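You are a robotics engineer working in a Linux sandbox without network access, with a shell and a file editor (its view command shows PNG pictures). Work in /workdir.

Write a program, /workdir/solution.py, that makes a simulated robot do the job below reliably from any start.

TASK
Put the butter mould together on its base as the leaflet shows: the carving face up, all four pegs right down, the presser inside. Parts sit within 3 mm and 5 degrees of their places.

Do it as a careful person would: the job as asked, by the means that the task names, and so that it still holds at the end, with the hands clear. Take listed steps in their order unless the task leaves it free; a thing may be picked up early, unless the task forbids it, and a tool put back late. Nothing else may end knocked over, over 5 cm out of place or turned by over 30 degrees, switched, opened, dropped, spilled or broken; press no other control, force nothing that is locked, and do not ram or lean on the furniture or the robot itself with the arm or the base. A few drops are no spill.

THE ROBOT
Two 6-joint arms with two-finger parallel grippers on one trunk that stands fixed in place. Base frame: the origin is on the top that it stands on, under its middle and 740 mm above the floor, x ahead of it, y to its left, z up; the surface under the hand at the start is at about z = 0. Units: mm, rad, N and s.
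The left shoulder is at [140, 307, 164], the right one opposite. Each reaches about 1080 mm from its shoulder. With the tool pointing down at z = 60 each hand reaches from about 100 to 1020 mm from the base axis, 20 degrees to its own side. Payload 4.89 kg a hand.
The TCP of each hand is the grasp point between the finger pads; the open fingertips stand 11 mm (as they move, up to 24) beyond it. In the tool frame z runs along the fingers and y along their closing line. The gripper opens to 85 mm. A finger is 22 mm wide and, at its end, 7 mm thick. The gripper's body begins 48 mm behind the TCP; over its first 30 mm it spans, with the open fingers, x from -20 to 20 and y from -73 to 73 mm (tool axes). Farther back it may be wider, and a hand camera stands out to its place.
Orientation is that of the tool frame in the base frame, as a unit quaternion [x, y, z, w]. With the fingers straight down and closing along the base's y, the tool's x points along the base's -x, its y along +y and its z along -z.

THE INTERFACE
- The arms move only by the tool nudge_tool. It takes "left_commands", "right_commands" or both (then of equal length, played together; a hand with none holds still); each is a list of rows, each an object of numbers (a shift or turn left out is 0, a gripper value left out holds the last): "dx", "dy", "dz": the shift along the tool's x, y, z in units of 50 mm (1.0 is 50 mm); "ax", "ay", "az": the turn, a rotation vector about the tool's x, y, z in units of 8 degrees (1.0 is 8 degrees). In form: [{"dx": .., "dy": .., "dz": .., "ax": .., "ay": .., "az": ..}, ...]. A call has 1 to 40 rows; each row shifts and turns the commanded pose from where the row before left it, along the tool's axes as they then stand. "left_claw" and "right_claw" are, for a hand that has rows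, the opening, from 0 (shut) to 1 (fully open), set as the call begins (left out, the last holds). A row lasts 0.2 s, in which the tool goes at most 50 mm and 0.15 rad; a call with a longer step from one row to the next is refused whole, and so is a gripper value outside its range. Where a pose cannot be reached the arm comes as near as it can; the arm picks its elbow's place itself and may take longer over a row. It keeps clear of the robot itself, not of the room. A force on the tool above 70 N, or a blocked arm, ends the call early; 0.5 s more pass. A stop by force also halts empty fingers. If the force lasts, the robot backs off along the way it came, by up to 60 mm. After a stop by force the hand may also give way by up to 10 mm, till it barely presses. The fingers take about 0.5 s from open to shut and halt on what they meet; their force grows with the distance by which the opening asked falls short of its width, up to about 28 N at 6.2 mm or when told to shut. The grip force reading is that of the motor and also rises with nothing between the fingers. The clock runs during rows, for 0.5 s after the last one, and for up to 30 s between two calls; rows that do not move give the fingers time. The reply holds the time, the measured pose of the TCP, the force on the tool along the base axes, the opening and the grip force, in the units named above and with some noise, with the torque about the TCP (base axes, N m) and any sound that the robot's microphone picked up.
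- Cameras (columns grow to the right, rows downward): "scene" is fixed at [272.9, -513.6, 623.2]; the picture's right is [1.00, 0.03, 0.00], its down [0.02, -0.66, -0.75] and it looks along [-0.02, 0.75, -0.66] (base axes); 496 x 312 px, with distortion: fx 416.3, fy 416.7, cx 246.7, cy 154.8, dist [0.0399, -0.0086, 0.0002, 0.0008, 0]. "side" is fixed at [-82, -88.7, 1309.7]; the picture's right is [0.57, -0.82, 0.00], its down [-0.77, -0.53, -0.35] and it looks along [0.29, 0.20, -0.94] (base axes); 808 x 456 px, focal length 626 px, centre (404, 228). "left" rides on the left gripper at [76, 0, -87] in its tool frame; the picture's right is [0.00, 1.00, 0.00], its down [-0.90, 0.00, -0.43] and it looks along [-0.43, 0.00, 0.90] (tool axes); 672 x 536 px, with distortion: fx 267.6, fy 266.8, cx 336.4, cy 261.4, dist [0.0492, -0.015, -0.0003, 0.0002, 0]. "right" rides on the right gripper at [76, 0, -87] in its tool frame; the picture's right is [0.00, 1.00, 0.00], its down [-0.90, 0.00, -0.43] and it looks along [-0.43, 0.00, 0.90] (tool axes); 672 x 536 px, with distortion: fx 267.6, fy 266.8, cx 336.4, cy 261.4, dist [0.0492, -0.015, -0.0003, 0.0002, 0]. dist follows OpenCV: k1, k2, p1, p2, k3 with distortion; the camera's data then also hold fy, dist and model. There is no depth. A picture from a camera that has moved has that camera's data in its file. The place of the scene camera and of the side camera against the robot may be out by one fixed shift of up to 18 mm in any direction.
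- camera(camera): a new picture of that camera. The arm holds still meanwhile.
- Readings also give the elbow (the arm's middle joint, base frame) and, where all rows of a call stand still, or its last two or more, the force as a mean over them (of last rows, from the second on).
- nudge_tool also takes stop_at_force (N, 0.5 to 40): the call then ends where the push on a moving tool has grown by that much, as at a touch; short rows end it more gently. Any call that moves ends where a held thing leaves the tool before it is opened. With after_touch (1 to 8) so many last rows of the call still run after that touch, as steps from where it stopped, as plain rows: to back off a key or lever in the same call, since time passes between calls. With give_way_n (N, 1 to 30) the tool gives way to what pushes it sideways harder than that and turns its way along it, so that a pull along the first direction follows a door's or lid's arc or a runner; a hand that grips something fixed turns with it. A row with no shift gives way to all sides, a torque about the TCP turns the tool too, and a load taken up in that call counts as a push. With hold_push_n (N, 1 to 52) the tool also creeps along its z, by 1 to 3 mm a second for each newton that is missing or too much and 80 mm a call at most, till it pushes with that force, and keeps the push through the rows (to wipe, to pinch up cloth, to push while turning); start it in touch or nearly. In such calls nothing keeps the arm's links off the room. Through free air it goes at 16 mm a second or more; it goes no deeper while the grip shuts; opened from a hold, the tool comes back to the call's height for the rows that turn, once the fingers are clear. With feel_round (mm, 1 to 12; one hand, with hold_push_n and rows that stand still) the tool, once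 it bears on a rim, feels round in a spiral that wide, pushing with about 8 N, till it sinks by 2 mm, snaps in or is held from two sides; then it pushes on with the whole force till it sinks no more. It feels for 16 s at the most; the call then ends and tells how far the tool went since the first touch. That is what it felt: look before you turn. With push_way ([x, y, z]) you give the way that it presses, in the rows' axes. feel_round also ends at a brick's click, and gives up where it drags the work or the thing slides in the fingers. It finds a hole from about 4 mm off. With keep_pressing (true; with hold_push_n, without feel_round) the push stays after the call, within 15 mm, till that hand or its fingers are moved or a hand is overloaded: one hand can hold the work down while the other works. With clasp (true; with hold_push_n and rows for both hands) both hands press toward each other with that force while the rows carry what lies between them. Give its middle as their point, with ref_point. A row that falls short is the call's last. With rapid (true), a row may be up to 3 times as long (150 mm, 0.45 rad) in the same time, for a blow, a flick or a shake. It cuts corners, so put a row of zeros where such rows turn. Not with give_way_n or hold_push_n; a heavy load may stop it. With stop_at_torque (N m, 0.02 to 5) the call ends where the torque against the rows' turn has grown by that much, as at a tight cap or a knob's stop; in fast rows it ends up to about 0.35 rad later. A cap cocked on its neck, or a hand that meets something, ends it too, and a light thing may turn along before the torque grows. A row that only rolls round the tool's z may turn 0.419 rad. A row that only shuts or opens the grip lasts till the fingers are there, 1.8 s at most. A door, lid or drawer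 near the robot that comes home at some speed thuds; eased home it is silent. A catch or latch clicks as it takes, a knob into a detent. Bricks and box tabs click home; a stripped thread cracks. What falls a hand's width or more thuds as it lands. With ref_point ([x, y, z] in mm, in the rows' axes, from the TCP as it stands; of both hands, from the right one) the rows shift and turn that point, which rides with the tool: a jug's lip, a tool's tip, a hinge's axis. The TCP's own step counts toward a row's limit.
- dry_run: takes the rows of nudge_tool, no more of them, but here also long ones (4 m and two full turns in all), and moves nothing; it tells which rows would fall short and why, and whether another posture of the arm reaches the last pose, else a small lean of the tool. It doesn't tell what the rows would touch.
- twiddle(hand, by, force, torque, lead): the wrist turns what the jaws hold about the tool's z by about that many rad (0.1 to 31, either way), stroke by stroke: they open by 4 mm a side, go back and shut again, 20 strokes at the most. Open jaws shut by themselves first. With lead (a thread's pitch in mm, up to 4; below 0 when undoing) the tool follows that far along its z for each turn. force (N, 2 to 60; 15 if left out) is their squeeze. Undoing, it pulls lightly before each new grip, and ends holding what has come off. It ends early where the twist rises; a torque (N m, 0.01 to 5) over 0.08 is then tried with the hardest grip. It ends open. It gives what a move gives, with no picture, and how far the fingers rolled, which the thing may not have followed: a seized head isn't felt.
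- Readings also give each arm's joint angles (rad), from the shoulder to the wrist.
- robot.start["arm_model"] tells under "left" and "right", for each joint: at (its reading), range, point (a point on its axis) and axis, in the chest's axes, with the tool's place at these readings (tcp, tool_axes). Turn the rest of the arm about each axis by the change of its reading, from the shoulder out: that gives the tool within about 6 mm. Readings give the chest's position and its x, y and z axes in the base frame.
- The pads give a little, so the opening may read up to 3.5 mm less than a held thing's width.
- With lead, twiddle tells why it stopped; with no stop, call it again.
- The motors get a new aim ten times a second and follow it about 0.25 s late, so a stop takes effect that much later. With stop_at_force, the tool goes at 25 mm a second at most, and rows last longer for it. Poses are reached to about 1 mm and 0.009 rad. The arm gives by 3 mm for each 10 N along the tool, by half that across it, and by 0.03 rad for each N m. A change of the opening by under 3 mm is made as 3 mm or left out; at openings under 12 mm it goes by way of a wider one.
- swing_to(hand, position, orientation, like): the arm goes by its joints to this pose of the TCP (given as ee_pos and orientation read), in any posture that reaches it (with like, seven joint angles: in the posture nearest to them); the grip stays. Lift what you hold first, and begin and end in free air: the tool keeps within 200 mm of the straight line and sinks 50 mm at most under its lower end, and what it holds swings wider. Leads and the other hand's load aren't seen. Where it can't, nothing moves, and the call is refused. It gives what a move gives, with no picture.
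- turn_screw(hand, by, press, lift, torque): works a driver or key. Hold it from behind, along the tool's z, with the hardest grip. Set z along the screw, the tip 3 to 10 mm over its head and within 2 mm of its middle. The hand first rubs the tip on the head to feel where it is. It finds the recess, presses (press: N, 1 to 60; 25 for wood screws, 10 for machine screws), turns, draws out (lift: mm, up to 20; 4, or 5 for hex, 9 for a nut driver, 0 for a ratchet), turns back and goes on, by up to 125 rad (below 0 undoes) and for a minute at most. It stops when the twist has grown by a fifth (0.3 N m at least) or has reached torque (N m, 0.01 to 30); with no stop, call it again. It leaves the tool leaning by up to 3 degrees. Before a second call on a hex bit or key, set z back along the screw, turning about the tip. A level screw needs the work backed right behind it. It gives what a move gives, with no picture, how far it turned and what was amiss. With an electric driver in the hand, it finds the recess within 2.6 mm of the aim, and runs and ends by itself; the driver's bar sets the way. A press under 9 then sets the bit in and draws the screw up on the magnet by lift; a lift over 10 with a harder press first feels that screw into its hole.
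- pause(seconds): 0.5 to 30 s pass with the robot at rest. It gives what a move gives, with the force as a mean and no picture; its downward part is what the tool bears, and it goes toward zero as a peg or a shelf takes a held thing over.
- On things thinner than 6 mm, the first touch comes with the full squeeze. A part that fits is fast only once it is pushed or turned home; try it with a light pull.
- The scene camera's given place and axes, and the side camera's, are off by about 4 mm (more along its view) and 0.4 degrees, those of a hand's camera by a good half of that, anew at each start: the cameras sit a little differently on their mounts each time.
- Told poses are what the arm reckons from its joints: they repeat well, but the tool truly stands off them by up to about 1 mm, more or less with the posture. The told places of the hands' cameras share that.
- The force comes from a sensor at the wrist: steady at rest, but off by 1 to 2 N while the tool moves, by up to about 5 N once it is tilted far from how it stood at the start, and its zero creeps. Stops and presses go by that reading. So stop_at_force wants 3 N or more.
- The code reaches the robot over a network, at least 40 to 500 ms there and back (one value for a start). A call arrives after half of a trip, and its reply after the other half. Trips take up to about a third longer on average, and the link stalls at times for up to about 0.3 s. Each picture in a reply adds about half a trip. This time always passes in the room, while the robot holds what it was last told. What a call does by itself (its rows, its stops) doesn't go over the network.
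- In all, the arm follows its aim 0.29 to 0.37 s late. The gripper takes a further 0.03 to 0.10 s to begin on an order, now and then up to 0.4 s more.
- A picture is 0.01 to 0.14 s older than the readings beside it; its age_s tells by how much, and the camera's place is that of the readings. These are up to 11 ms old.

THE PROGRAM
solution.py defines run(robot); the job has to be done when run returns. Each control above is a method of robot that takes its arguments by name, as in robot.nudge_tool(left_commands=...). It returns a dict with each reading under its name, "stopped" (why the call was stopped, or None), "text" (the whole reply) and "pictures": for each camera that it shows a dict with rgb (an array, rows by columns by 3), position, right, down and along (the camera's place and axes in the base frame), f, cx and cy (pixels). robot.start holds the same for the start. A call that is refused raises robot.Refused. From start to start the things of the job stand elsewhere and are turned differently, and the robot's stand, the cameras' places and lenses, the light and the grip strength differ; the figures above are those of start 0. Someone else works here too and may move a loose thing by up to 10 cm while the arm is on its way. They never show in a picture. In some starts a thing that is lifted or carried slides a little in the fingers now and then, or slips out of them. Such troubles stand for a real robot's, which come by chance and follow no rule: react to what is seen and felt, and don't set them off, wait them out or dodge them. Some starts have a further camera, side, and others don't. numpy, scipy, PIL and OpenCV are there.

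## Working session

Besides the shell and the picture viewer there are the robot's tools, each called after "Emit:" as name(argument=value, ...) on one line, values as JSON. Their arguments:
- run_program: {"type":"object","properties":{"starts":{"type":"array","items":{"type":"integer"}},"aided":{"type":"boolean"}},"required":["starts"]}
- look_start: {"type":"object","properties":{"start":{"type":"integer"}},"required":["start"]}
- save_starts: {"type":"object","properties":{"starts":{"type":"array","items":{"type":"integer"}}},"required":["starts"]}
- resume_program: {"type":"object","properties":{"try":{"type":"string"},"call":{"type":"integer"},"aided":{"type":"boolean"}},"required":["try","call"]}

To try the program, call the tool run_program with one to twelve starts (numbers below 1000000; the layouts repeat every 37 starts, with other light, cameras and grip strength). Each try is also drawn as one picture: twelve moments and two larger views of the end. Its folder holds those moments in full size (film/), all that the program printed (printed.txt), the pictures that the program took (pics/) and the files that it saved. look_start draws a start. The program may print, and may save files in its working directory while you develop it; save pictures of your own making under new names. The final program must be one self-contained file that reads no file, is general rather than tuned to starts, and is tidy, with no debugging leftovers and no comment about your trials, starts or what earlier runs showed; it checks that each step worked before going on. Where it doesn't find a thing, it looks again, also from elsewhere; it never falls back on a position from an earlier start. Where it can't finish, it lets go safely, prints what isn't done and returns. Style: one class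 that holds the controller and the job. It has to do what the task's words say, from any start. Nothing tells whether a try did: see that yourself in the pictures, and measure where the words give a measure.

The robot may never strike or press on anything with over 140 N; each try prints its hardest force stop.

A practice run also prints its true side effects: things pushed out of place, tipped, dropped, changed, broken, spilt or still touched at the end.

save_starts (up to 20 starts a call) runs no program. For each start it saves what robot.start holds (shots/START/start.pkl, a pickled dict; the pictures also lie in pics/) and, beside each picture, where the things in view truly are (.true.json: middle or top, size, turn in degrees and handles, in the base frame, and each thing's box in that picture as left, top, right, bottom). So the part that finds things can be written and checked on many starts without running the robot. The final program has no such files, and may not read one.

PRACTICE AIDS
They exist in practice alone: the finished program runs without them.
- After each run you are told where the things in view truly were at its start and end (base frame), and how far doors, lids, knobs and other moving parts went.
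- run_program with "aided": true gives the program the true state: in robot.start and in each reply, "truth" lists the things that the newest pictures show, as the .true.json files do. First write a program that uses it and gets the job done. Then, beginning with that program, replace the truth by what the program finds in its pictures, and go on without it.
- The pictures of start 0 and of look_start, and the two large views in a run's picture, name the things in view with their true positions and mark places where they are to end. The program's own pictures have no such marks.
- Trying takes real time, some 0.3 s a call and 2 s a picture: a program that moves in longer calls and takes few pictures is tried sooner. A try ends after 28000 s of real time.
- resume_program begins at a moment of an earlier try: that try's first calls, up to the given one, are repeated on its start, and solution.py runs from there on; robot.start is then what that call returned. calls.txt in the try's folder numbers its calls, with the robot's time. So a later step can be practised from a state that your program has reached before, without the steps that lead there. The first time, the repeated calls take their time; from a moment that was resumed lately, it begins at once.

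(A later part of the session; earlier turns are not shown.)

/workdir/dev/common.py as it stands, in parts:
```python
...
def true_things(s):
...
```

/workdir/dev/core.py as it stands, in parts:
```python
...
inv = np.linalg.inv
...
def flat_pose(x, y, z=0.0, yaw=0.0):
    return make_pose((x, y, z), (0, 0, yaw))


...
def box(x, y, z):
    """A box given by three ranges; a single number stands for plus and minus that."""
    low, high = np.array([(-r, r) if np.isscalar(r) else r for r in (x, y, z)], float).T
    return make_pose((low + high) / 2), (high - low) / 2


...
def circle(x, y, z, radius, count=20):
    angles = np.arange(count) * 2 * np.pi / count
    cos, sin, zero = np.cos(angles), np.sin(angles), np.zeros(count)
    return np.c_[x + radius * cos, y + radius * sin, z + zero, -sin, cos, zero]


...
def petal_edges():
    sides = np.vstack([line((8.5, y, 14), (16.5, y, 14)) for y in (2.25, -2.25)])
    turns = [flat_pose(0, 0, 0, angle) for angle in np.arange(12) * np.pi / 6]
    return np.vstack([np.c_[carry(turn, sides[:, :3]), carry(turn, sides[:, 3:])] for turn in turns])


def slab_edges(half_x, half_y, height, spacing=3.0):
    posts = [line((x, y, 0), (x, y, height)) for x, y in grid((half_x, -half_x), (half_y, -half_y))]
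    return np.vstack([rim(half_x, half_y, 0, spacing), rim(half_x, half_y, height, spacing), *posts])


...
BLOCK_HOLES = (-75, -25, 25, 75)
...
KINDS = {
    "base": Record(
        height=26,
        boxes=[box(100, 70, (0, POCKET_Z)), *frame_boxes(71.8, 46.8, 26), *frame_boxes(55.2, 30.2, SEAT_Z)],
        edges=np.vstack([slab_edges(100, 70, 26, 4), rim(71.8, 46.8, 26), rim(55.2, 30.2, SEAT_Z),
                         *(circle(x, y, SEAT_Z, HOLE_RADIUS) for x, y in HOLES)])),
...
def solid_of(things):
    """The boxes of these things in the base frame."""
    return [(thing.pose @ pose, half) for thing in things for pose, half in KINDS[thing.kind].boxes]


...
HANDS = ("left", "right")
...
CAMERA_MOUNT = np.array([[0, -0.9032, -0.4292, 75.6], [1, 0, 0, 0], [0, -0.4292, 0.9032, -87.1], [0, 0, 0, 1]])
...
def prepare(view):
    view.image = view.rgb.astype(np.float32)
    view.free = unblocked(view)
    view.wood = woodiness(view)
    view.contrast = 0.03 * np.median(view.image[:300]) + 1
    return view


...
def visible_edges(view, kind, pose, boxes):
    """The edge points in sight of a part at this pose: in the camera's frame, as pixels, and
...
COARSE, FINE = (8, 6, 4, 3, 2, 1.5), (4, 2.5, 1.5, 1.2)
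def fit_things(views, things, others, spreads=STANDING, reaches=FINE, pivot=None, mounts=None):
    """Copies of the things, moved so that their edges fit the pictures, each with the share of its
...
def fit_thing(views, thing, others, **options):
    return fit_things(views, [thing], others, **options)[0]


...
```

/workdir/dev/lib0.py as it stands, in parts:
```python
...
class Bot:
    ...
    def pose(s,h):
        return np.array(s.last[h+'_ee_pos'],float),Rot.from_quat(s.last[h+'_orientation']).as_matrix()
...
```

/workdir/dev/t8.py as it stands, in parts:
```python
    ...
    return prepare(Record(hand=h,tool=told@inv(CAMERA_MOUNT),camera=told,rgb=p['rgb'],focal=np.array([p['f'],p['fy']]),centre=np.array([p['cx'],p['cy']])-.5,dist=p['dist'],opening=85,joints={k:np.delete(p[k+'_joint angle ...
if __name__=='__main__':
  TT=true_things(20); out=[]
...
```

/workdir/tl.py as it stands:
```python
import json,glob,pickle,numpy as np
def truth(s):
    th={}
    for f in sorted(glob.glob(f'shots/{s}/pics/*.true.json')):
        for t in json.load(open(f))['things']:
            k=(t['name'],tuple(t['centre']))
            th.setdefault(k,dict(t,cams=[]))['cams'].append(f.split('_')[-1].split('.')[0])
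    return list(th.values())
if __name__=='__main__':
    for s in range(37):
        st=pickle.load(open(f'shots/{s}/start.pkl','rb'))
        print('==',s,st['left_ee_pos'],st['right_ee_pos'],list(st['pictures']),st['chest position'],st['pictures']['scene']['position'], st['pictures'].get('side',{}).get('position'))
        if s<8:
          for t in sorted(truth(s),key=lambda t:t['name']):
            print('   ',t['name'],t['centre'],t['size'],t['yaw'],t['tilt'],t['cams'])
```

```bash
cd /workdir; sed -n '/FIT_PART end/,/SURVEY/p' runs/012_start0/log.txt | cut -c1-200
```

```text
FIT_PART end board
TAKE right end board
TRAVEL right
  #56 t116.6 l rows27  pos [ 17.5 703.2 603.5] F [ 0.5 -0.1 -0.4] w 65.9 g 0 
  #57 t119.6 r rows12  pos [112.4 244.3 177.1] F [-0.4  0.3 -0.3] w 85.1 g 0 
  #58 t121.4 r rows4 {'right_claw': 0.31} pos [112.3 244.3 176.9] F [-0.5  0.1  0. ] w 26.2 g 0 
  #59 look v20
    fit v20 end board a0.92 n126 at [115.07 244.7    0.55] step [-0.25 -1.03 -0.19  0.02  0.03 -0.24]
  #60 t123.0 r rows4  pos [113.7 244.9  93.2] F [-0.6  0.   0. ] w 26.2 g 0 
  #61 t124.0 r rows2  pos [115.9 245.   92. ] F [-0.5  0.   0.1] w 26.2 g 0 
  #62 look v21
    fit v21 end board a0.95 n129 at [115.23 245.07   0.38] step [ 0.22 -0.34 -0.17  0.05 -0.04  0.09]
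  #63 t125.1 r rows2  pos [116.  245.1  85.5] F [-0.8 -0.5 -0.2] w 26.2 g 0 
  #64 t127.9 r rows11 {'stop_at_force': 5} pos [116.  245.1  56.6] F [-0.3  0.1 -0.3] w 26.2 g 0 
  #65 t129.6 r rows4 {'right_claw': 0.0} pos [116.  245.   56.5] F [-0.2 -0.1 -0.4] w 16.0 g 28 
  #66 look v22
    fit v22 end board a0.75 n106 at [116.18 245.18   0.68] step [-0.44 -0.03  0.17  0.09  0.59 -0.06]
  #67 t132.1 r rows9  pos [115.6 245.1 175.6] F [-0.7 -0.2 -0.9] w 16.0 g 28 
PUT right
TRAVEL right
  #68 t133.7 r rows5  pos [215.2 203.  176. ] F [-0.7  0.3 -0.4] w 16.0 g 28 
  #69 look v23
    fit v23 end board a0.77 n107 at [215.78 203.04 119.83] step [-0.18 -0.19  0.08 -0.02  0.24  0.1 ]
    fit v23 base a0.92 n409 at [276.55 218.07   0.21] step [ 0.32  0.04  0.23 -0.04  0.    0.11]
  #70 t135.7 r rows6  pos [215.6 203.1 107.8] F [-0.3  0.2 -0.5] w 16.0 g 28 
  #71 look v24
    fit v24 end board a0.67 n106 at [215.59 204.03  51.8 ] step [ 0.25  0.14 -0.13  0.11 -0.23 -0.08]
    fit v24 base a0.96 n375 at [276.53 218.03   0.18] step [-0.03 -0.04 -0.04 -0.07 -0.03 -0.  ]
  #72 t137.0 r rows3  pos [215.4 202.7  91.1] F [-0.7 -0.3 -0.8] w 16.0 g 28 
  #73 look v25
    fit v25 end board a0.92 n105 at [215.76 203.6   35.19] step [ 0.01  0.16 -0.    0.07 -0.06 -0.02]
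    fit v25 base a0.95 n356 at [276.72 217.98   0.28] step [ 0.17 -0.09  0.11 -0.01 -0.03 -0.03]
  #74 t138.2 r rows2  pos [215.6 203.   89.7] F [-0.2 -0.1 -0.7] w 16.0 g 28 
SETTLE right
  #75 t139.2 r rows2  pos [215.4 203.   90.5] F [-0.2 -0.3 -0.6] w 16.0 g 28 
  #76 t140.2 r rows2  pos [215.5 203.   90.6] F [ 0.2 -0.4 -0.4] w 16.0 g 28 
  #77 t141.2 r rows2  pos [215.1 203.   90.4] F [-0.1  0.  -1.1] w 16.0 g 28 
  #78 t142.3 r rows2  pos [215.  203.1  90.2] F [-0.2  0.3 -0.9] w 16.0 g 28 
  #79 t146.1 r rows17 {'stop_at_force': 5} pos [215.1 203.1  78.6] F [ 0.   1.1 -0.4] w 16.0 g 28 in row 16 (right hand): the force on the tool changed by as much as was asked; the
  #80 look v26
  #81 t147.8 r rows4 {'right_claw': 0.27} pos [215.1 203.   78.6] F [ 0.1  0.3 -0.4] w 22.7 g 0 
  #82 t149.4 r rows5  pos [214.8 202.8 118. ] F [-0.4  1.3 -0.6] w 22.7 g 0 
  #83 look v27
    fit v27 base a0.96 n362 at [276.6  217.88   0.11] step [-0.13 -0.07 -0.18 -0.05 -0.   -0.04]
    fit v27 end board a0.85 n120 at [215.26 203.73  22.29] step [ 0.13 -0.23  0.15 -0.05 -0.62 -0.17]
  #84 t151.0 r rows4  pos [215.8 202.1 186.7] F [-0.8  0.2 -0.4] w 22.7 g 0 
FIT_PART end board
TAKE right end board
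TRAVEL right
  #85 t154.4 r rows14  pos [140.4  52.1 176.2] F [-0.3  0.  -0.2] w 22.7 g 0 
  #86 t155.9 r rows4 {'right_claw': 0.31} pos [140.5  52.  175.1] F [-0.8  0.5 -0.1] w 25.9 g 0 
  #87 look v28
    fit v28 end board a0.95 n125 at [140.06  54.4    0.32] step [ 0.76  0.41 -0.39 -0.01 -0.    0.03]
  #88 t157.4 r rows4  pos [140.7  53.7  91.2] F [ 0.2 -0.6  0.6] w 25.9 g 0 
  #89 look v29
    fit v29 end board a0.95 n128 at [140.16  54.3    0.15] step [ 0.05 -0.13 -0.17 -0.01 -0.03  0.05]
  #90 t158.5 r rows2  pos [140.9  53.6  85.2] F [-0.4  0.   0.3] w 25.9 g 0 
  #91 t161.3 r rows11 {'stop_at_force': 5} pos [140.8  54.1  55.7] F [-1.   0.  -0.2] w 25.9 g 0 
  #92 t162.9 r rows4 {'right_claw': 0.0} pos [140.8  54.   55.7] F [-0.8 -0.3 -0.3] w 16.0 g 28 
  #93 look v30
    fit v30 end board a0.90 n102 at [140.6   54.15   0.28] step [ 0.09 -0.28  0.07  0.02 -0.1   0.1 ]
  #94 t164.8 r rows9  pos [140.5  53.5 145.1] F [-0.5  0.  -0.1] w 0.0 g 22 in row 7 (right hand): the held thing left the tool; the commanded pose is now the
SURVEY
```

Emit:
run_program(starts=[1,3,4,5,6,7], aided=true)

```text
start 1: the program ran to its end; ended at 389 s after 197 calls; force stops 0; side effects: none; picture: runs/013_start1/film.png
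truly, at the start (base frame, mm): mould base middle [348.0, 104.0, 13.0], turned 87.0 degrees; carved plate middle [115.0, 219.0, 7.0], turned -165.0 degrees; end board middle [120.0, 28.0, 28.0], turned 129.0 degrees; side board middle [251.0, 386.0, 28.0], turned -149.0 degrees; end board middle [13.0, -127.0, 28.0], turned 176.0 degrees; side board middle [409.0, 311.0, 28.0], turned 6.0 degrees; corner peg middle [344.0, -76.0, 49.0], turned -77.0 degrees; corner peg middle [355.0, -125.0, 49.0], turned -77.0 degrees; corner peg middle [367.0, -173.0, 49.0], turned -77.0 degrees; corner peg middle [378.0, -222.0, 49.0], turned -77.0 degrees; butter presser middle [324.0, -356.0, 42.0], turned 79.0 degrees; leaflet middle [611.0, 50.0, 133.0], turned -90.0 degrees; buttermilk basin middle [600.0, -410.0, 43.0], turned -90.0 degrees; peg block middle [361.0, -149.0, 18.0], turned -77.0 degrees
truly, at the end (base frame, mm): mould base middle [349.0, 101.0, 13.0], turned 89.0 degrees; carved plate middle [349.0, 101.0, 25.0], turned 89.0 degrees; end board middle [350.0, 165.0, 50.0], turned -1.0 degrees; side board middle [387.0, 101.0, 50.0], turned 89.0 degrees; end board middle [348.0, 38.0, 50.0], turned 179.0 degrees; side board middle [312.0, 103.0, 50.0], turned -91.0 degrees; corner peg middle [344.0, -76.0, 49.0], turned -77.0 degrees; corner peg middle [355.0, -125.0, 49.0], turned -77.0 degrees; corner peg middle [367.0, -173.0, 49.0], turned -77.0 degrees; corner peg middle [378.0, -222.0, 49.0], turned -77.0 degrees; butter presser middle [324.0, -356.0, 42.0], turned 79.0 degrees; peg block middle [361.0, -149.0, 18.0], turned -77.0 degrees; leaflet middle [611.0, 50.0, 133.0], turned -90.0 degrees
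the side board isn't seen where it was
: plan[0].cost)
                 ~~~^^^^^^^^^^^^^^^^^^^^^^^^^^^^^^^^^^^^^^
ValueError: min() iterable argument is empty

start 3: the program ran to its end; ended at 371 s after 195 calls; force stops 0; side effects: none; picture: runs/013_start3/film.png
truly, at the start (base frame, mm): mould base middle [378.0, 166.0, 13.0], turned 168.0 degrees; carved plate middle [285.0, 429.0, 7.0], turned -131.0 degrees; end board middle [307.0, 4.0, 28.0], turned 122.0 degrees; side board middle [170.0, 241.0, 28.0], turned 151.0 degrees; end board middle [356.0, -105.0, 28.0], turned -79.0 degrees; side board middle [454.0, 345.0, 28.0], turned -36.0 degrees; corner peg middle [457.0, 27.0, 49.0], turned -78.0 degrees; corner peg middle [467.0, -22.0, 49.0], turned -78.0 degrees; corner peg middle [478.0, -70.0, 49.0], turned -78.0 degrees; corner peg middle [489.0, -119.0, 49.0], turned -78.0 degrees; butter presser middle [210.0, -165.0, 42.0], turned -38.0 degrees; leaflet middle [644.0, 251.0, 133.0], turned -90.0 degrees; buttermilk basin middle [650.0, -310.0, 43.0], turned -90.0 degrees; peg block middle [473.0, -46.0, 18.0], turned -78.0 degrees
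truly, at the end (base frame, mm): mould base middle [378.0, 165.0, 13.0], turned 168.0 degrees; carved plate middle [378.0, 166.0, 25.0], turned 168.0 degrees; end board middle [439.0, 153.0, 50.0], turned 78.0 degrees; side board middle [370.0, 129.0, 50.0], turned 168.0 degrees; end board middle [315.0, 179.0, 50.0], turned -102.0 degrees; side board middle [383.0, 206.0, 65.0], turned 168.0 degrees; corner peg middle [457.0, 27.0, 49.0], turned -78.0 degrees; corner peg middle [467.0, -22.0, 49.0], turned -78.0 degrees; corner peg middle [478.0, -70.0, 49.0], turned -78.0 degrees; corner peg middle [489.0, -119.0, 49.0], turned -78.0 degrees; butter presser middle [210.0, -165.0, 42.0], turned -38.0 degrees; peg block middle [473.0, -46.0, 18.0], turned -78.0 degrees; leaflet middle [644.0, 251.0, 133.0], turned -90.0 degrees
the side board isn't seen where it was
: plan[0].cost)
                 ~~~^^^^^^^^^^^^^^^^^^^^^^^^^^^^^^^^^^^^^^
ValueError: min() iterable argument is empty

start 4: the program ran to its end; ended at 349 s after 189 calls; force stops 0; side effects: none; picture: runs/013_start4/film.png
truly, at the start (base frame, mm): mould base middle [316.0, 160.0, 13.0], turned -168.0 degrees; carved plate middle [43.0, 245.0, 7.0], turned 63.0 degrees; end board middle [115.0, 101.0, 28.0], turned 35.0 degrees; side board middle [298.0, 333.0, 28.0], turned 118.0 degrees; end board middle [268.0, -26.0, 28.0], turned 73.0 degrees; side board middle [322.0, 465.0, 28.0], turned 176.0 degrees; corner peg middle [408.0, 10.0, 49.0], turned -97.0 degrees; corner peg middle [402.0, -40.0, 49.0], turned -97.0 degrees; corner peg middle [396.0, -90.0, 49.0], turned -97.0 degrees; corner peg middle [391.0, -139.0, 49.0], turned -97.0 degrees; butter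 presser middle [86.0, -115.0, 42.0], turned 4.0 degrees; buttermilk basin middle [600.0, -310.0, 43.0], turned -90.0 degrees; leaflet middle [581.0, 127.0, 133.0], turned -89.0 degrees; peg block middle [399.0, -65.0, 18.0], turned -97.0 degrees
truly, at the end (base frame, mm): mould base middle [316.0, 160.0, 13.0], turned -168.0 degrees; carved plate middle [315.0, 161.0, 25.0], turned 12.0 degrees; end board middle [254.0, 148.0, 50.0], turned 102.0 degrees; side board middle [311.0, 198.0, 64.0], turned -168.0 degrees; end board middle [379.0, 173.0, 50.0], turned 101.0 degrees; side board middle [324.0, 123.0, 50.0], turned 12.0 degrees; corner peg middle [408.0, 10.0, 49.0], turned -97.0 degrees; corner peg middle [402.0, -40.0, 49.0], turned -97.0 degrees; corner peg middle [396.0, -90.0, 49.0], turned -97.0 degrees; corner peg middle [391.0, -139.0, 49.0], turned -97.0 degrees; butter presser middle [86.0, -115.0, 42.0], turned 4.0 degrees; peg block middle [399.0, -65.0, 18.0], turned -97.0 degrees; leaflet middle [581.0, 127.0, 133.0], turned -89.0 degrees
the side board isn't seen where it was
: plan[0].cost)
                 ~~~^^^^^^^^^^^^^^^^^^^^^^^^^^^^^^^^^^^^^^
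ValueError: min() iterable argument is empty

start 5: the program ran to its end; ended at 394 s after 162 calls; force stops 0; side effects: none; picture: runs/013_start5/film.png
truly, at the start (base frame, mm): mould base middle [413.0, 155.0, 13.0], turned -1.0 degrees; carved plate middle [217.0, 333.0, 7.0], turned 2.0 degrees; end board middle [257.0, 84.0, 28.0], turned 118.0 degrees; side board middle [264.0, 437.0, 28.0], turned 143.0 degrees; end board middle [229.0, 233.0, 28.0], turned -141.0 degrees; side board middle [516.0, 433.0, 28.0], turned 99.0 degrees; corner peg middle [446.0, 28.0, 49.0], turned -86.0 degrees; corner peg middle [449.0, -22.0, 49.0], turned -86.0 degrees; corner peg middle [453.0, -72.0, 49.0], turned -86.0 degrees; corner peg middle [456.0, -121.0, 49.0], turned -86.0 degrees; butter presser middle [304.0, -101.0, 42.0], turned 55.0 degrees; leaflet middle [660.0, 150.0, 133.0], turned -92.0 degrees; peg block middle [451.0, -47.0, 18.0], turned -86.0 degrees; buttermilk basin middle [650.0, -310.0, 43.0], turned -90.0 degrees; butter paddle middle [530.0, 624.0, 7.0], turned 93.0 degrees
truly, at the end (base frame, mm): mould base middle [413.0, 153.0, 13.0], turned -3.0 degrees; carved plate middle [412.0, 153.0, 25.0], turned -3.0 degrees; end board middle [476.0, 150.0, 50.0], turned 87.0 degrees; side board middle [261.0, 401.0, 8.0], turned 135.0 degrees; end board middle [349.0, 156.0, 50.0], turned -93.0 degrees; side board middle [414.0, 191.0, 50.0], turned -3.0 degrees; corner peg middle [446.0, 28.0, 49.0], turned -86.0 degrees; corner peg middle [449.0, -22.0, 49.0], turned -86.0 degrees; corner peg middle [453.0, -72.0, 49.0], turned -86.0 degrees; corner peg middle [456.0, -121.0, 49.0], turned -86.0 degrees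; butter presser middle [304.0, -101.0, 42.0], turned 55.0 degrees; butter paddle middle [530.0, 624.0, 7.0], turned 93.0 degrees
the right arm was stopped on its way

start 6: the program ran to its end; ended at 406 s after 196 calls; force stops 0; side effects: none; picture: runs/013_start6/film.png
truly, at the start (base frame, mm): mould base middle [203.0, 138.0, 13.0], turned -171.0 degrees; carved plate middle [221.0, 344.0, 7.0], turned 116.0 degrees; end board middle [387.0, 157.0, 28.0], turned 29.0 degrees; side board middle [486.0, 225.0, 28.0], turned 95.0 degrees; end board middle [497.0, -111.0, 28.0], turned 66.0 degrees; side board middle [412.0, 474.0, 28.0], turned 3.0 degrees; corner peg middle [410.0, 25.0, 49.0], turned -90.0 degrees; corner peg middle [410.0, -25.0, 49.0], turned -90.0 degrees; corner peg middle [410.0, -75.0, 49.0], turned -90.0 degrees; corner peg middle [410.0, -125.0, 49.0], turned -90.0 degrees; butter presser middle [252.0, -50.0, 42.0], turned 150.0 degrees; leaflet middle [656.0, 100.0, 133.0], turned -92.0 degrees; buttermilk basin middle [650.0, -310.0, 43.0], turned -90.0 degrees; peg block middle [410.0, -50.0, 18.0], turned -90.0 degrees
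truly, at the end (base frame, mm): mould base middle [201.0, 140.0, 13.0], turned -171.0 degrees; carved plate middle [200.0, 140.0, 25.0], turned -171.0 degrees; end board middle [264.0, 150.0, 50.0], turned 99.0 degrees; side board middle [198.0, 179.0, 66.0], turned -167.0 degrees; end board middle [137.0, 133.0, 52.0], turned 99.0 degrees; side board middle [206.0, 102.0, 50.0], turned 9.0 degrees; corner peg middle [410.0, 25.0, 49.0], turned -90.0 degrees; corner peg middle [410.0, -25.0, 49.0], turned -90.0 degrees; corner peg middle [410.0, -75.0, 49.0], turned -90.0 degrees; corner peg middle [410.0, -125.0, 49.0], turned -90.0 degrees; butter presser middle [252.0, -50.0, 42.0], turned 150.0 degrees; peg block middle [410.0, -50.0, 18.0], turned -90.0 degrees
the side board isn't seen where it was
: plan[0].cost)
                 ~~~^^^^^^^^^^^^^^^^^^^^^^^^^^^^^^^^^^^^^^
ValueError: min() iterable argument is empty

start 7: the program ran to its end; ended at 273 s after 156 calls; force stops 0; side effects: none; picture: runs/013_start7/film.png
truly, at the start (base frame, mm): mould base middle [298.0, 0.0, 13.0], turned -91.0 degrees; carved plate middle [89.0, 217.0, 7.0], turned 111.0 degrees; end board middle [84.0, -125.0, 28.0], turned 2.0 degrees; side board middle [327.0, 225.0, 28.0], turned -94.0 degrees; end board middle [139.0, 28.0, 28.0], turned -107.0 degrees; side board middle [480.0, 148.0, 28.0], turned 104.0 degrees; corner peg middle [360.0, -167.0, 49.0], turned -78.0 degrees; corner peg middle [371.0, -216.0, 49.0], turned -78.0 degrees; corner peg middle [382.0, -265.0, 49.0], turned -78.0 degrees; corner peg middle [392.0, -314.0, 49.0], turned -78.0 degrees; butter presser middle [200.0, -404.0, 42.0], turned -106.0 degrees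; leaflet middle [660.0, 89.0, 133.0], turned -89.0 degrees; peg block middle [376.0, -240.0, 18.0], turned -78.0 degrees; buttermilk basin middle [650.0, -510.0, 43.0], turned -90.0 degrees; chicory canister middle [690.0, -830.0, 67.0], turned -82.0 degrees
truly, at the end (base frame, mm): mould base middle [298.0, 0.0, 13.0], turned -91.0 degrees; carved plate middle [297.0, -1.0, 25.0], turned 89.0 degrees; end board middle [297.0, -64.0, 50.0], turned -1.0 degrees; side board middle [260.0, 1.0, 50.0], turned -91.0 degrees; end board middle [299.0, 63.0, 50.0], turned 179.0 degrees; side board middle [336.0, 0.0, 50.0], turned 89.0 degrees; corner peg middle [360.0, -167.0, 49.0], turned -78.0 degrees; corner peg middle [371.0, -216.0, 49.0], turned -78.0 degrees; corner peg middle [382.0, -265.0, 49.0], turned -78.0 degrees; corner peg middle [392.0, -314.0, 49.0], turned -78.0 degrees; butter presser middle [200.0, -404.0, 42.0], turned -106.0 degrees; peg block middle [376.0, -240.0, 18.0], turned -78.0 degrees; leaflet middle [660.0, 89.0, 133.0], turned -89.0 degrees
: plan[0].cost)
                 ~~~^^^^^^^^^^^^^^^^^^^^^^^^^^^^^^^^^^^^^^
ValueError: min() iterable argument is empty
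```

```bash
cd /workdir; for s in 3 4; do echo == $s; tac runs/013_start$s/log.txt | sed -n '/^SURVEY/,/^TAKE/p' | awk '/^TAKE/{print;exit}1' | tac | sed -n '/^PUT/,$p' | cut -c1-330; done; grep -h "fit v.* peg" runs/013_start7/log.txt | head; grep -h "left the tool" -B3 runs/013_start5/log.txt | cut -c1-200
```

```text
== 3
PUT left
TRAVEL left
  #123 t227.9 l rows23  pos [387.2 204.  177.2] F [ 0.8  0.  -1. ] w 16.0 g 42 
  #124 look v39
    fit v39 side board a0.88 n94 at [388.05 204.41 120.58] step [ 0.83 -0.15 -0.53  0.03 -0.69  0.05]
    fit v39 base a0.96 n163 at [378.78 166.75   0.15] step [ 0.21 -0.38 -0.04 -0.01 -0.07 -0.07]
  #125 t230.0 l rows5  pos [387.2 204.1 126.7] F [ 0.3  0.  -0.6] w 16.0 g 42 
  #126 look v40
    fit v40 side board a0.77 n94 at [387.99 204.47  70.28] step [-0.04  0.05  0.13 -0.01  0.08 -0.01]
    fit v40 base a0.96 n150 at [379.03 166.71   0.26] step [-0.26 -0.01  0.11  0.01 -0.08  0.02]
  #127 t231.6 l rows3  pos [387.4 204.  109.8] F [ 0.4 -0.4 -1. ] w 16.0 g 42 
  #128 look v41
    fit v41 side board a0.89 n92 at [388.13 204.37  54.1 ] step [ 0.07 -0.04  0.48  0.01 -0.1  -0.11]
    fit v41 base a0.90 n149 at [378.89 166.7    0.36] step [ 0.14  0.04  0.1   0.   -0.05 -0.  ]
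  #129 t233.0 l rows2  pos [387.4 204.1 108.6] F [ 0.4 -0.7 -0.8] w 16.0 g 42 
SETTLE left
  #130 t234.1 l rows2  pos [387.5 204.1 108.4] F [ 0.4 -0.4 -0.8] w 16.0 g 42 
  #131 t235.3 l rows2  pos [387.5 204.1 108.4] F [ 0.4 -0.8 -1. ] w 16.0 g 42 
  #132 t236.4 l rows2  pos [387.4 204.1 108.8] F [ 0.2 -0.4 -0.4] w 16.0 g 42 
  #133 t237.5 l rows2  pos [386.8 203.4 108.5] F [ 0.4 -0.3 -0.6] w 16.0 g 42 
  #134 t239.7 l rows35 {'stop_at_force': 5} pos [387.1 203.5 103.3] F [ 0.5 -1.2  0.6] w 16.0 g 42 in row 8 (left hand): the force on the tool changed by as much as was asked; the c
  #135 t252.7 l rows2 {'hold_push_n': 10, 'feel_round': 3} pos [387.7 203.9  93.2] F [ 0.8 -0.2 -0.4] w 16.0 g 42 in row 2 (left hand): it sank and bears again, or is held from two sides; the comm
      TEXT the left tool went since the first touch: [0.1, 0.5, -9.5]
  #136 look v42
  #137 t254.7 l rows4 {'left_claw': 0.27} pos [387.6 203.9  93.1] F [ 0.5 -0.1 -0.5] w 22.8 g 0 
  #138 t256.4 l rows5  pos [387.4 204.1 133.3] F [ 0.7 -0.2 -1. ] w 22.8 g 0 
  #139 look v43
    fit v43 base a0.97 n147 at [377.73 165.75   0.41] step [ 0.92  1.18  0.05 -0.   -0.03  0.78]
    fit v43 side board a0.44 n148 at [386.11 203.76  23.15] step [ 0.38  0.88  0.64 -0.55 -0.11  0.49]
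SURVEY
== 4
PUT right
TRAVEL right
  #118 t207.0 r rows14  pos [308.6 197.8 175.4] F [-0.5  0.  -0.9] w 16.0 g 24 
  #119 look v39
    fit v39 side board a0.85 n94 at [308.57 198.24 118.79] step [-0.06 -0.    0.37  0.    0.16 -0.01]
    fit v39 base a0.97 n166 at [314.94 160.98  -0.95] step [-0.54 -0.3   0.3   0.02 -0.02 -0.01]
  #120 t209.0 r rows5  pos [307.6 197.8 125.7] F [-0.4  0.1 -0.5] w 16.0 g 24 
  #121 look v40
    fit v40 side board a0.90 n94 at [307.55 198.41  68.91] step [-0.09  0.01 -0.17 -0.    0.13 -0.01]
    fit v40 base a0.97 n153 at [314.84 160.93  -1.08] step [-0.11 -0.03 -0.12  0.01 -0.02  0.05]
  #122 t210.5 r rows3  pos [307.6 197.6 108.8] F [-0.4 -0.3 -0.8] w 16.0 g 24 
  #123 look v41
    fit v41 side board a0.88 n94 at [307.58 198.25  51.75] step [-0.03  0.01 -0.16 -0.    0.06 -0.01]
    fit v41 base a0.97 n151 at [315.   160.9   -1.17] step [ 0.15 -0.07 -0.09  0.02 -0.   -0.04]
  #124 t211.8 r rows2  pos [307.7 197.6 108.4] F [-0.5 -0.3 -0.9] w 16.0 g 23 
SETTLE right
  #125 t212.9 r rows2  pos [307.4 197.5 107.7] F [-0.5 -0.1 -0.8] w 16.0 g 24 
  #126 t214.0 r rows2  pos [307.2 197.3 107.7] F [-0.7  0.  -0.9] w 16.0 g 24 
  #127 t215.1 r rows2  pos [307.2 197.3 107.6] F [-0.6 -0.1 -1. ] w 16.0 g 24 
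  #128 t216.3 r rows2  pos [308.2 197.7 108.2] F [-0.2  0.  -0.9] w 16.0 g 24 
  #129 t218.5 r rows34 {'stop_at_force': 5} pos [308.1 197.7 103.6] F [-0.5 -0.2 -0.8] w 16.0 g 24 in row 8 (right hand): the force on the tool changed by as much as was asked; the 
  #130 t223.4 r rows2 {'hold_push_n': 10, 'feel_round': 3} pos [313.7 199.3  90.6] F [-0.4 -0.6  0.5] w 16.0 g 24 in row 2 (right hand): it sank and bears again, or is held from two sides; the com
      TEXT the right tool went since the first touch: [5.0, 1.6, -11.8]
  #131 look v42
  #132 t225.3 r rows4 {'right_claw': 0.27} pos [313.7 199.3  90.6] F [ 0.  -0.3  0.2] w 23.0 g 0 
  #133 t227.0 r rows5  pos [313.1 199.2 130.7] F [-0.1  0.1 -0.2] w 23.0 g 0 
  #134 look v43
    fit v43 base a0.97 n154 at [314.87 161.06  -1.12] step [-0.09  0.19  0.05 -0.01 -0.01 -0.01]
    fit v43 side board a0.40 n160 at [307.89 199.13  23.21] step [-0.92 -0.71  2.14  0.48 -0.5   0.3 ]
SURVEY
  #144 t287.2 r rows4 {'right_claw': 0.0} pos [281.1 425.5  56.6] F [0.  0.3 0. ] w 16.0 g 39 
  #145 look v46
    fit v46 side board a0.90 n96 at [265.57 438.14  -1.27] step [ 0.39 -0.04 -0.86  0.02  0.18 -0.  ]
  #146 t289.7 r rows10  pos [282.2 425.3 177.7] F [-0.4 -0.1 -0.6] w 0.0 g 31 in row 10 (right hand): the held thing left the tool; the commanded pose is now th
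```

```bash
cd /workdir; cat > dev/sv.py <<'E'
"""sv.py run v1 v2 ... [-z x0,y0,x1,y1,scale] [-n]: logged views with the fits drawn in"""
import sys; sys.path[:0]=['.','dev']
from core import *
import pickle
def load(run):
    V=pickle.load(open(f'runs/{run}/views.pkl','rb'))
    for v in V: v.rgb=cv2.imdecode(v.jpg,1)
    return V
def draw(v,crop=(0,0,672,440),k=1,marks=True,fits=None):
    prepare(v); x0,y0,x1,y1=crop
    im=cv2.resize(v.rgb[y0:y1,x0:x1,::-1],None,fx=k,fy=k,interpolation=cv2.INTER_CUBIC).copy()
    im=np.clip(im*1.25,0,255).astype(np.uint8)
    if marks:
        for (t0,f,others,o),c in zip(fits or v.fits,[(0,255,0),(255,255,0),(0,255,255),(255,0,255)]*5):
            px=visible_edges(v,f.kind,f.pose,solid_of(others))[1]
            for p in ((px-[x0,y0]+.5)*k-.5): cv2.circle(im,(int(p[0]*8),int(p[1]*8)),4*int(k>1.5)+3,c,-1,cv2.LINE_AA,3)
    cv2.putText(im,f'v{v.n}',(4,16),0,.55,(255,255,255),1)
    return im
def sheet(ims,out='a.jpg',W=1400):
    n=max(1,W//ims[0].shape[1]); n=min(n,len(ims)); ims=ims+[ims[0]*0]*(-len(ims)%n)
    cv2.imwrite(out,np.vstack([np.hstack(ims[i:i+n]) for i in range(0,len(ims),n)]),[1,88])
if __name__=='__main__':
    a=sys.argv[1:]; crop=(0,0,672,440); k=1; marks='-n' not in a
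    if not marks: a.remove('-n')
    if '-z' in a:
        i=a.index('-z'); z=[float(x) for x in a[i+1].split(',')]; crop=tuple(map(int,z[:4])); k=z[4]; del a[i:i+2]
    V=load(a[0]); sheet([draw(V[int(i)],crop,k,marks) for i in a[1:]])
E
python dev/sv.py 013_start4 41 42 43 44 -z 170,90,510,400,2 -n
```

```text
(no output)
```

View /workdir/a.jpg

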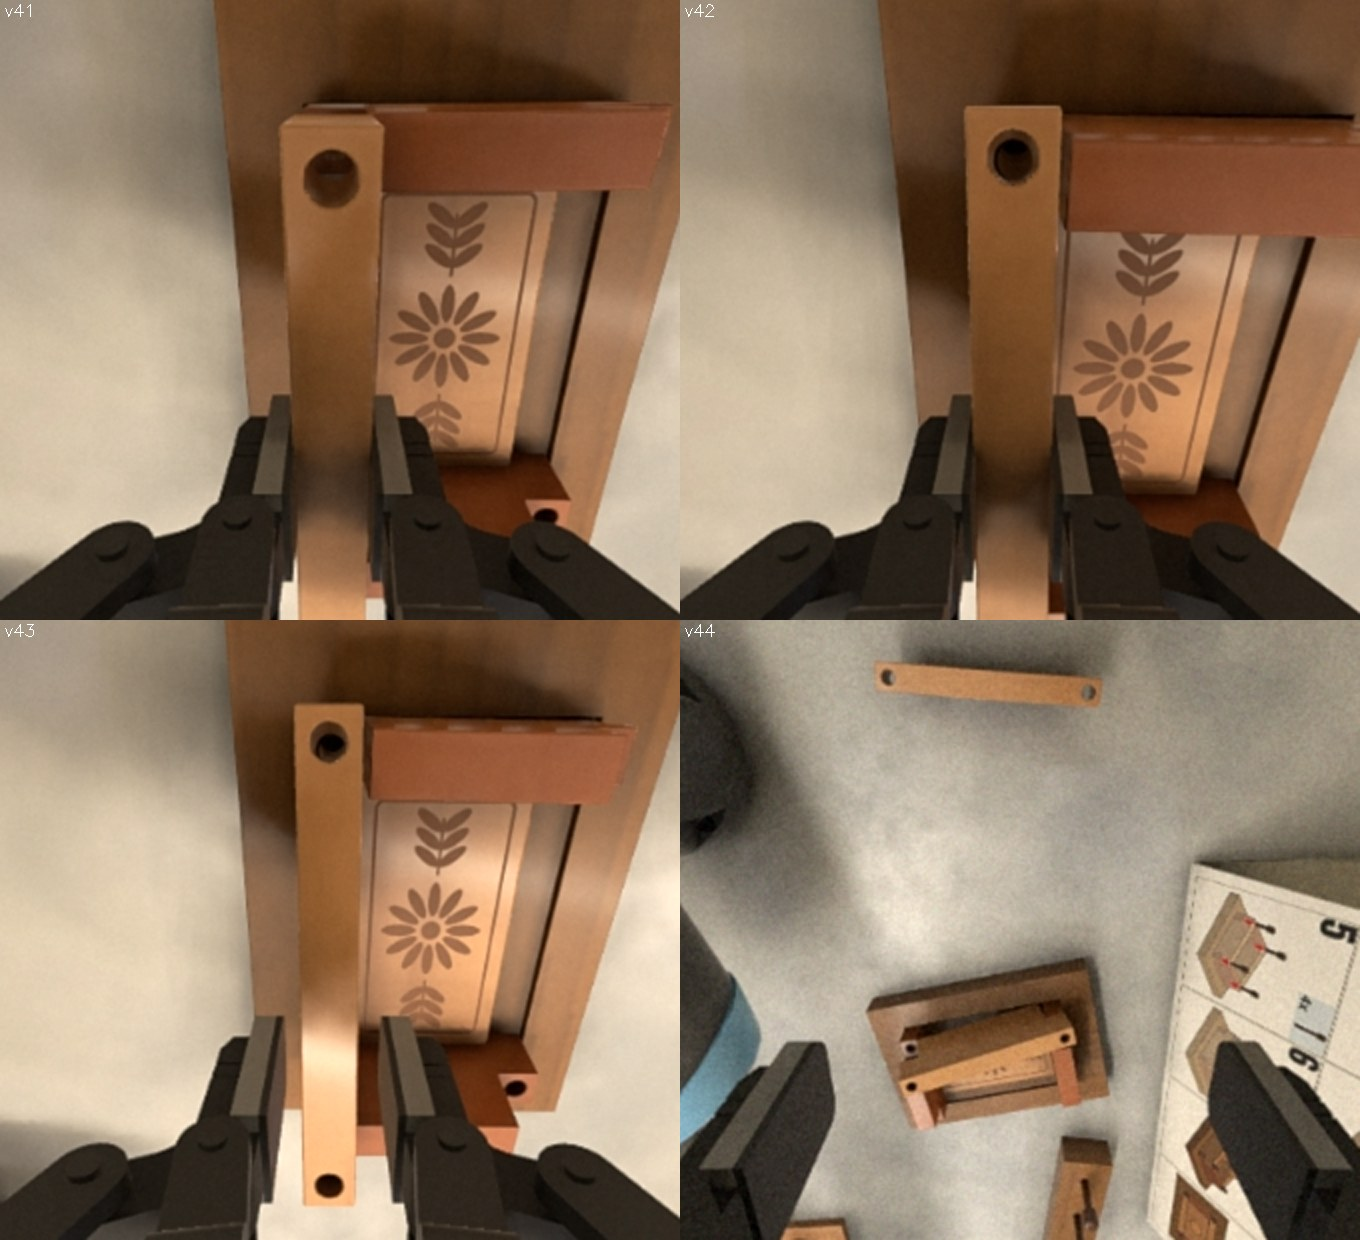

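```bash
cd /workdir; cat > dev/t10.py <<'E'
from common import *
from sv import load,draw,sheet
for s in (7,3):
    V=[prepare(v) for v in load(f'013_start{s}')[:12]]
    TT=true_things(s)
    M={h:CAMERA_MOUNT.copy() for h in HANDS}
    K=fit_things(V,[t for t in TT if t.kind not in('leaflet','peg')],[],mounts=M,reaches=COARSE)
    B=[k for k in K if k.kind=='peg block'][0]
    print([(k.kind[:3],round(k.agreement,2),round(k.pose[2,3],1)) for k in K])
    for x in BLOCK_HOLES:
        p=Record(kind='peg',pose=B.pose@flat_pose(x,0,8))
        f=fit_thing(V,p,K); print(x,f.agreement,f.count,(inv(p.pose)@f.pose)[:3,3],[round(fit_thing([v],f,K,reaches=(1.2,)).agreement,1) for v in V])
        f=fit_thing(V,p,K,spreads=np.array([1,1,1,.01,.01,.01])); print('   ',f.agreement,f.count,(inv(p.pose)@f.pose)[:3,3])
E
python dev/t10.py; for s in 1 3 4 5 6 7; do grep -E "^PUT|^TAKE|feel_round|since" runs/013_start$s/log.txt | grep -v ^PUT | awk '{if($1=="TAKE")printf " %s%s",$3,$4; else if($1=="TEXT") printf "%s%s%s",$(NF-2),$(NF-1),$NF}'; echo; done
```

```text
[('bas', np.float64(0.83), np.float64(1.0)), ('pla', np.float64(0.81), np.float64(-0.4)), ('end', np.float64(0.78), np.float64(1.7)), ('sid', np.float64(0.79), np.float64(-0.6)), ('end', np.float64(0.82), np.float64(0.8)), ('sid', np.float64(0.8), np.float64(-0.4)), ('pre', np.float64(0.75), np.float64(1.3)), ('peg', np.float64(0.75), np.float64(1.2))]
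-75 0.8044237485448196 854 [-0.23  0.14 -0.02] [np.float64(0.0), np.float64(0.9), np.float64(0.9), np.float64(0.0), np.float64(0.0), np.float64(0.7), np.float64(0.9), np.float64(0.8), np.float64(0.9), np.float64(0.8), np.float64(0.9), np.float64(0.8)]
    0.8009313154831199 854 [-0.16  0.11 -0.  ]
-25 0.7642192347466391 962 [-0.4   0.22 -0.2 ] [np.float64(0.0), np.float64(0.9), np.float64(0.7), np.float64(0.9), np.float64(0.0), np.float64(0.7), np.float64(0.7), np.float64(0.7), np.float64(0.9), np.float64(0.9), np.float64(0.9), np.float64(0.7)]
    0.765253360910031 962 [-0.25  0.23 -0.2 ]
25 0.7477592829705506 776 [-0.37  0.17 -0.12] [np.float64(0.0), np.float64(0.5), np.float64(0.7), np.float64(0.9), np.float64(0.0), np.float64(0.7), np.float64(0.9), np.float64(0.8), np.float64(0.9), np.float64(0.8), np.float64(0.8), np.float64(0.0)]
    0.7477592829705506 776 [-0.27  0.24 -0.13]
75 0.7119565217391305 731 [-0.5   0.46 -0.22] [np.float64(0.0), np.float64(0.0), np.float64(0.7), np.float64(0.0), np.float64(0.0), np.float64(0.4), np.float64(0.9), np.float64(0.9), np.float64(0.9), np.float64(0.9), np.float64(0.8), np.float64(0.0)]
    0.7061224489795919 730 [-0.4   0.59 -0.16]
[('bas', np.float64(0.91), np.float64(0.1)), ('pla', np.float64(0.89), np.float64(-0.8)), ('end', np.float64(0.88), np.float64(-0.1)), ('sid', np.float64(0.9), np.float64(-0.6)), ('end', np.float64(0.88), np.float64(-0.0)), ('sid', np.float64(0.84), np.float64(-0.3)), ('pre', np.float64(0.9), np.float64(-0.2)), ('peg', np.float64(0.91), np.float64(0.1))]
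-75 0.9284132841328413 1350 [ 0.34 -0.12  0.46] [np.float64(0.9), np.float64(0.8), np.float64(0.9), np.float64(0.9), np.float64(0.9), np.float64(0.8), np.float64(0.9), np.float64(0.9), np.float64(0.9), np.float64(1.0), np.float64(0.9), np.float64(0.9)]
    0.9299410029498525 1351 [0.27 0.04 0.49]
-25 0.926720947446336 1346 [ 0.32 -0.1   0.56] [np.float64(0.9), np.float64(0.8), np.float64(0.9), np.float64(1.0), np.float64(0.7), np.float64(0.8), np.float64(1.0), np.float64(0.9), np.float64(0.9), np.float64(1.0), np.float64(0.9), np.float64(0.9)]
    0.9243884358784284 1344 [ 0.23 -0.01  0.6 ]
25 0.9196197061365601 1152 [ 0.2  -0.09  0.58] [np.float64(0.8), np.float64(0.8), np.float64(0.9), np.float64(1.0), np.float64(0.7), np.float64(0.9), np.float64(0.9), np.float64(0.8), np.float64(0.9), np.float64(1.0), np.float64(0.9), np.float64(0.6)]
    0.9145077720207254 1153 [ 0.17 -0.02  0.62]
75 0.9382835101253616 1032 [ 0.15 -0.03  0.38] [np.float64(0.4), np.float64(0.7), np.float64(0.9), np.float64(1.0), np.float64(1.0), np.float64(0.9), np.float64(0.9), np.float64(0.8), np.float64(0.9), np.float64(1.0), np.float64(0.6), np.float64(0.0)]
    0.9382835101253616 1032 [ 0.14 -0.04  0.4 ]
 plate[-3.3,0.2,0.0] endboard endboard[2.2,-3.2,-6.1] sideboard[0.4,6.6,-13.0] sideboard[0.5,0.1,-27.0]
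 plate endboard endboard sideboard[0.1,0.5,-9.5] sideboard
 plate endboard endboard sideboard[5.0,1.6,-11.8] sideboard
 plate endboard endboard[-1.0,0.7,-5.3] sideboard[-1.8,-1.6,-2.1] sideboard
 plate[-1.3,0.6,-3.4] endboard[-0.6,-0.1,-5.1] endboard[-0.8,2.6,-7.2] sideboard[4.1,2.0,-14.2] sideboard
 plate endboard endboard sideboard[-0.7,0.6,-27.0] sideboard
```

```bash
cd /workdir; cat > dev/t11.py <<'E'
from common import *
from sv import load
import core
# per-edge residuals (mm) with the pose fixed in z by the base seen in the same picture
res={}
for s in (1,3,4,5,6,7):
    V=load(f'013_start{s}')
    for v in V:
        if len(v.fits)==2 and v.fits[0][1].kind=='base':
            b,p=v.fits[0][1],v.fits[1][1]
            if p.agreement>.7: print(s,p.kind,(inv(b.pose)@p.pose)[:3,3],round(p.agreement,2)) if p.kind!='end board' else 0
V=load('013_start3')
from sv import draw,sheet
sheet([draw(V[13],(200,130,470,400),2.5,False),draw(V[19],(200,130,470,400),2.5,False)])
E
python dev/t11.py
```

```text
1 plate [ 0.9   0.53 16.99] 0.88
1 side board [ 1.03 37.43 22.7 ] 0.92
3 plate [ 0.17 -0.5  16.57] 0.9
3 side board [ 0.13 37.78 21.59] 0.95
4 plate [ 0.28  0.45 16.96] 0.88
4 side board [  0.13 -38.    21.75] 0.94
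5 plate [-0.3  -0.03 16.57] 0.91
5 side board [-0.27 37.92 21.21] 0.97
6 plate [-1.13 -0.08 16.65] 0.89
6 side board [ -0.26 -38.35  21.92] 0.94
7 plate [ 0.07 -0.23 17.35] 0.82
7 side board [ -0.08 -38.06  22.88] 0.76
7 side board [ 0.3 38.1 22.1] 0.79
```

View /workdir/a.jpg

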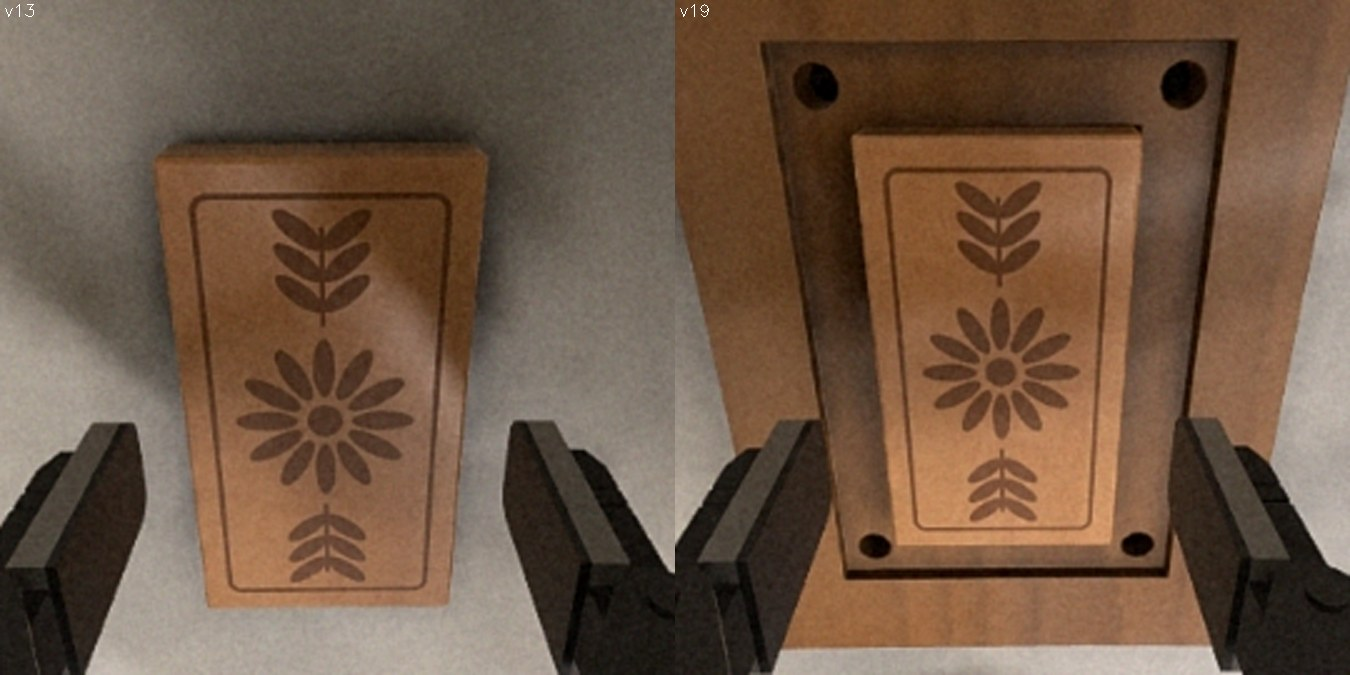

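```bash
cd /workdir; cat > dev/t11.py <<'E'
from common import *
from sv import load
import core
S=[]
for s in (1,3,4,5,6,7):
    V=load(f'013_start{s}')
    S+=[prepare(v) for v in V if len(v.fits)==2 and v.fits[0][1].kind=='base' and v.fits[1][1].kind=='plate']
for e,ez in ((0,0),(.2,.2),(.3,.3),(.4,.4),(.3,0),(.2,.5)):
    E=slab_edges(54.5-e,29.5-e,14-2*ez); E[:,2]+=ez
    KINDS['plate'].edges=np.vstack([E,petal_edges()]); KINDS['plate'].boxes=[box(54.5-e,29.5-e,(ez,14-ez))]
    o=[]
    for v in S:
        t0,f,others,opt=v.fits[1]; b=v.fits[0][1]
        g=fit_thing([v],t0,others,**opt); T=inv(b.pose)@g.pose; o.append([*np.abs(T[:2,3]),T[2,3],np.degrees(np.arccos(T[2,2])),g.agreement])
    print(e,ez,np.mean(o,0),np.array(o)[:,2])
E
python dev/t11.py
```

```text
0 0 [ 0.47  0.3  16.85  0.31  0.88] [16.99 16.57 16.96 16.57 16.65 17.35]
0.2 0.2 [ 0.33  0.3  17.82  0.2   0.91] [18.02 17.55 17.96 17.47 17.58 18.34]
0.3 0.3 [ 0.39  0.3  18.3   0.2   0.92] [18.53 18.01 18.44 17.93 18.04 18.83]
0.4 0.4 [ 0.45  0.3  18.77  0.22  0.93] [19.01 18.49 18.91 18.4  18.5  19.31]
0.3 0 [ 0.4   0.3  18.05  0.2   0.9 ] [18.28 17.78 18.2  17.7  17.79 18.57]
0.2 0.5 [ 0.32  0.3  18.06  0.24  0.93] [18.27 17.78 18.2  17.71 17.82 18.59]
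```

```bash
cd /workdir; python - <<'E'
import pickle
st=pickle.load(open('shots/3/start.pkl','rb'))
for k in ('left_ee_pos','left_orientation','left_joint angles','left_ft_force','left_wrist_torque','left_width'): print(k,repr(st[k]))
print({k:v for k,v in st['pictures']['left'].items() if k!='rgb'})
E
grep -h -o "in row [0-9]* ([a-z]* hand): .*" runs/013*/log.txt | cut -d: -f2 | sort | uniq -c; head -c 1500 runs/013_start3/calls.txt | tail -c 600
```

```text
left_ee_pos [525.0, 197.7, 344.6]
left_orientation [0.0, 1.0, -0.001, 0.0]
left_joint angles [0.182, 0.012, 0.0, 1.564, 1.578, 1.569, 0.183]
left_ft_force [0.0, 0.0, 0.0]
left_wrist_torque [0.0, 0.0, 0.0]
left_width 85.3
{'position': array([449. , 198.2, 432. ]), 'right': array([-8.e-04,  1.e+00,  9.e-04]), 'down': array([9.024e-01, 4.000e-04, 4.309e-01]), 'along': array([ 0.4309,  0.0012, -0.9024]), 'f': 267.6, 'cx': 336.4, 'cy': 261.4, 'fy': 266.8, 'dist': array([ 0.0492, -0.015 , -0.0003,  0.0002,  0.    ]), 'model': 'radial', 'age_s': 0.039}
      5  it sank and bears again, or is held from two sides; the com
      2  it sank and bears again, or is held from two sides; the comm
     13  the force on the tool changed by as much as was asked; the
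     11  the force on the tool changed by as much as was asked; the 
      3  the force on the tool changed by as much as was asked; the c
      1  the held thing left the tool; the commanded pose is now th
nudge_tool
48 109.9 s nudge_tool
49 111.1 s nudge_tool
50 112.2 s nudge_tool
51 114.7 s nudge_tool
52 114.8 s camera
53 116.7 s nudge_tool
54 118.4 s nudge_tool
55 118.5 s camera
56 120.2 s nudge_tool
57 128.4 s nudge_tool
58 134.2 s nudge_tool
59 136.1 s nudge_tool
60 136.3 s camera
61 137.9 s nudge_tool
62 139.1 s nudge_tool
63 139.2 s camera
64 140.5 s nudge_tool
65 143.4 s nudge_tool
66 145.2 s nudge_tool
67 145.3 s camera
68 148.2 s nudge_tool
69 151.2 s nudge_tool
70 151.3 s camera
71 153.3 s nudge_tool
72 153.5 s camera
73 155.0 s nudge_tool
74 155.1 s camera
75 156.4 s nudge_tool
76 15
```

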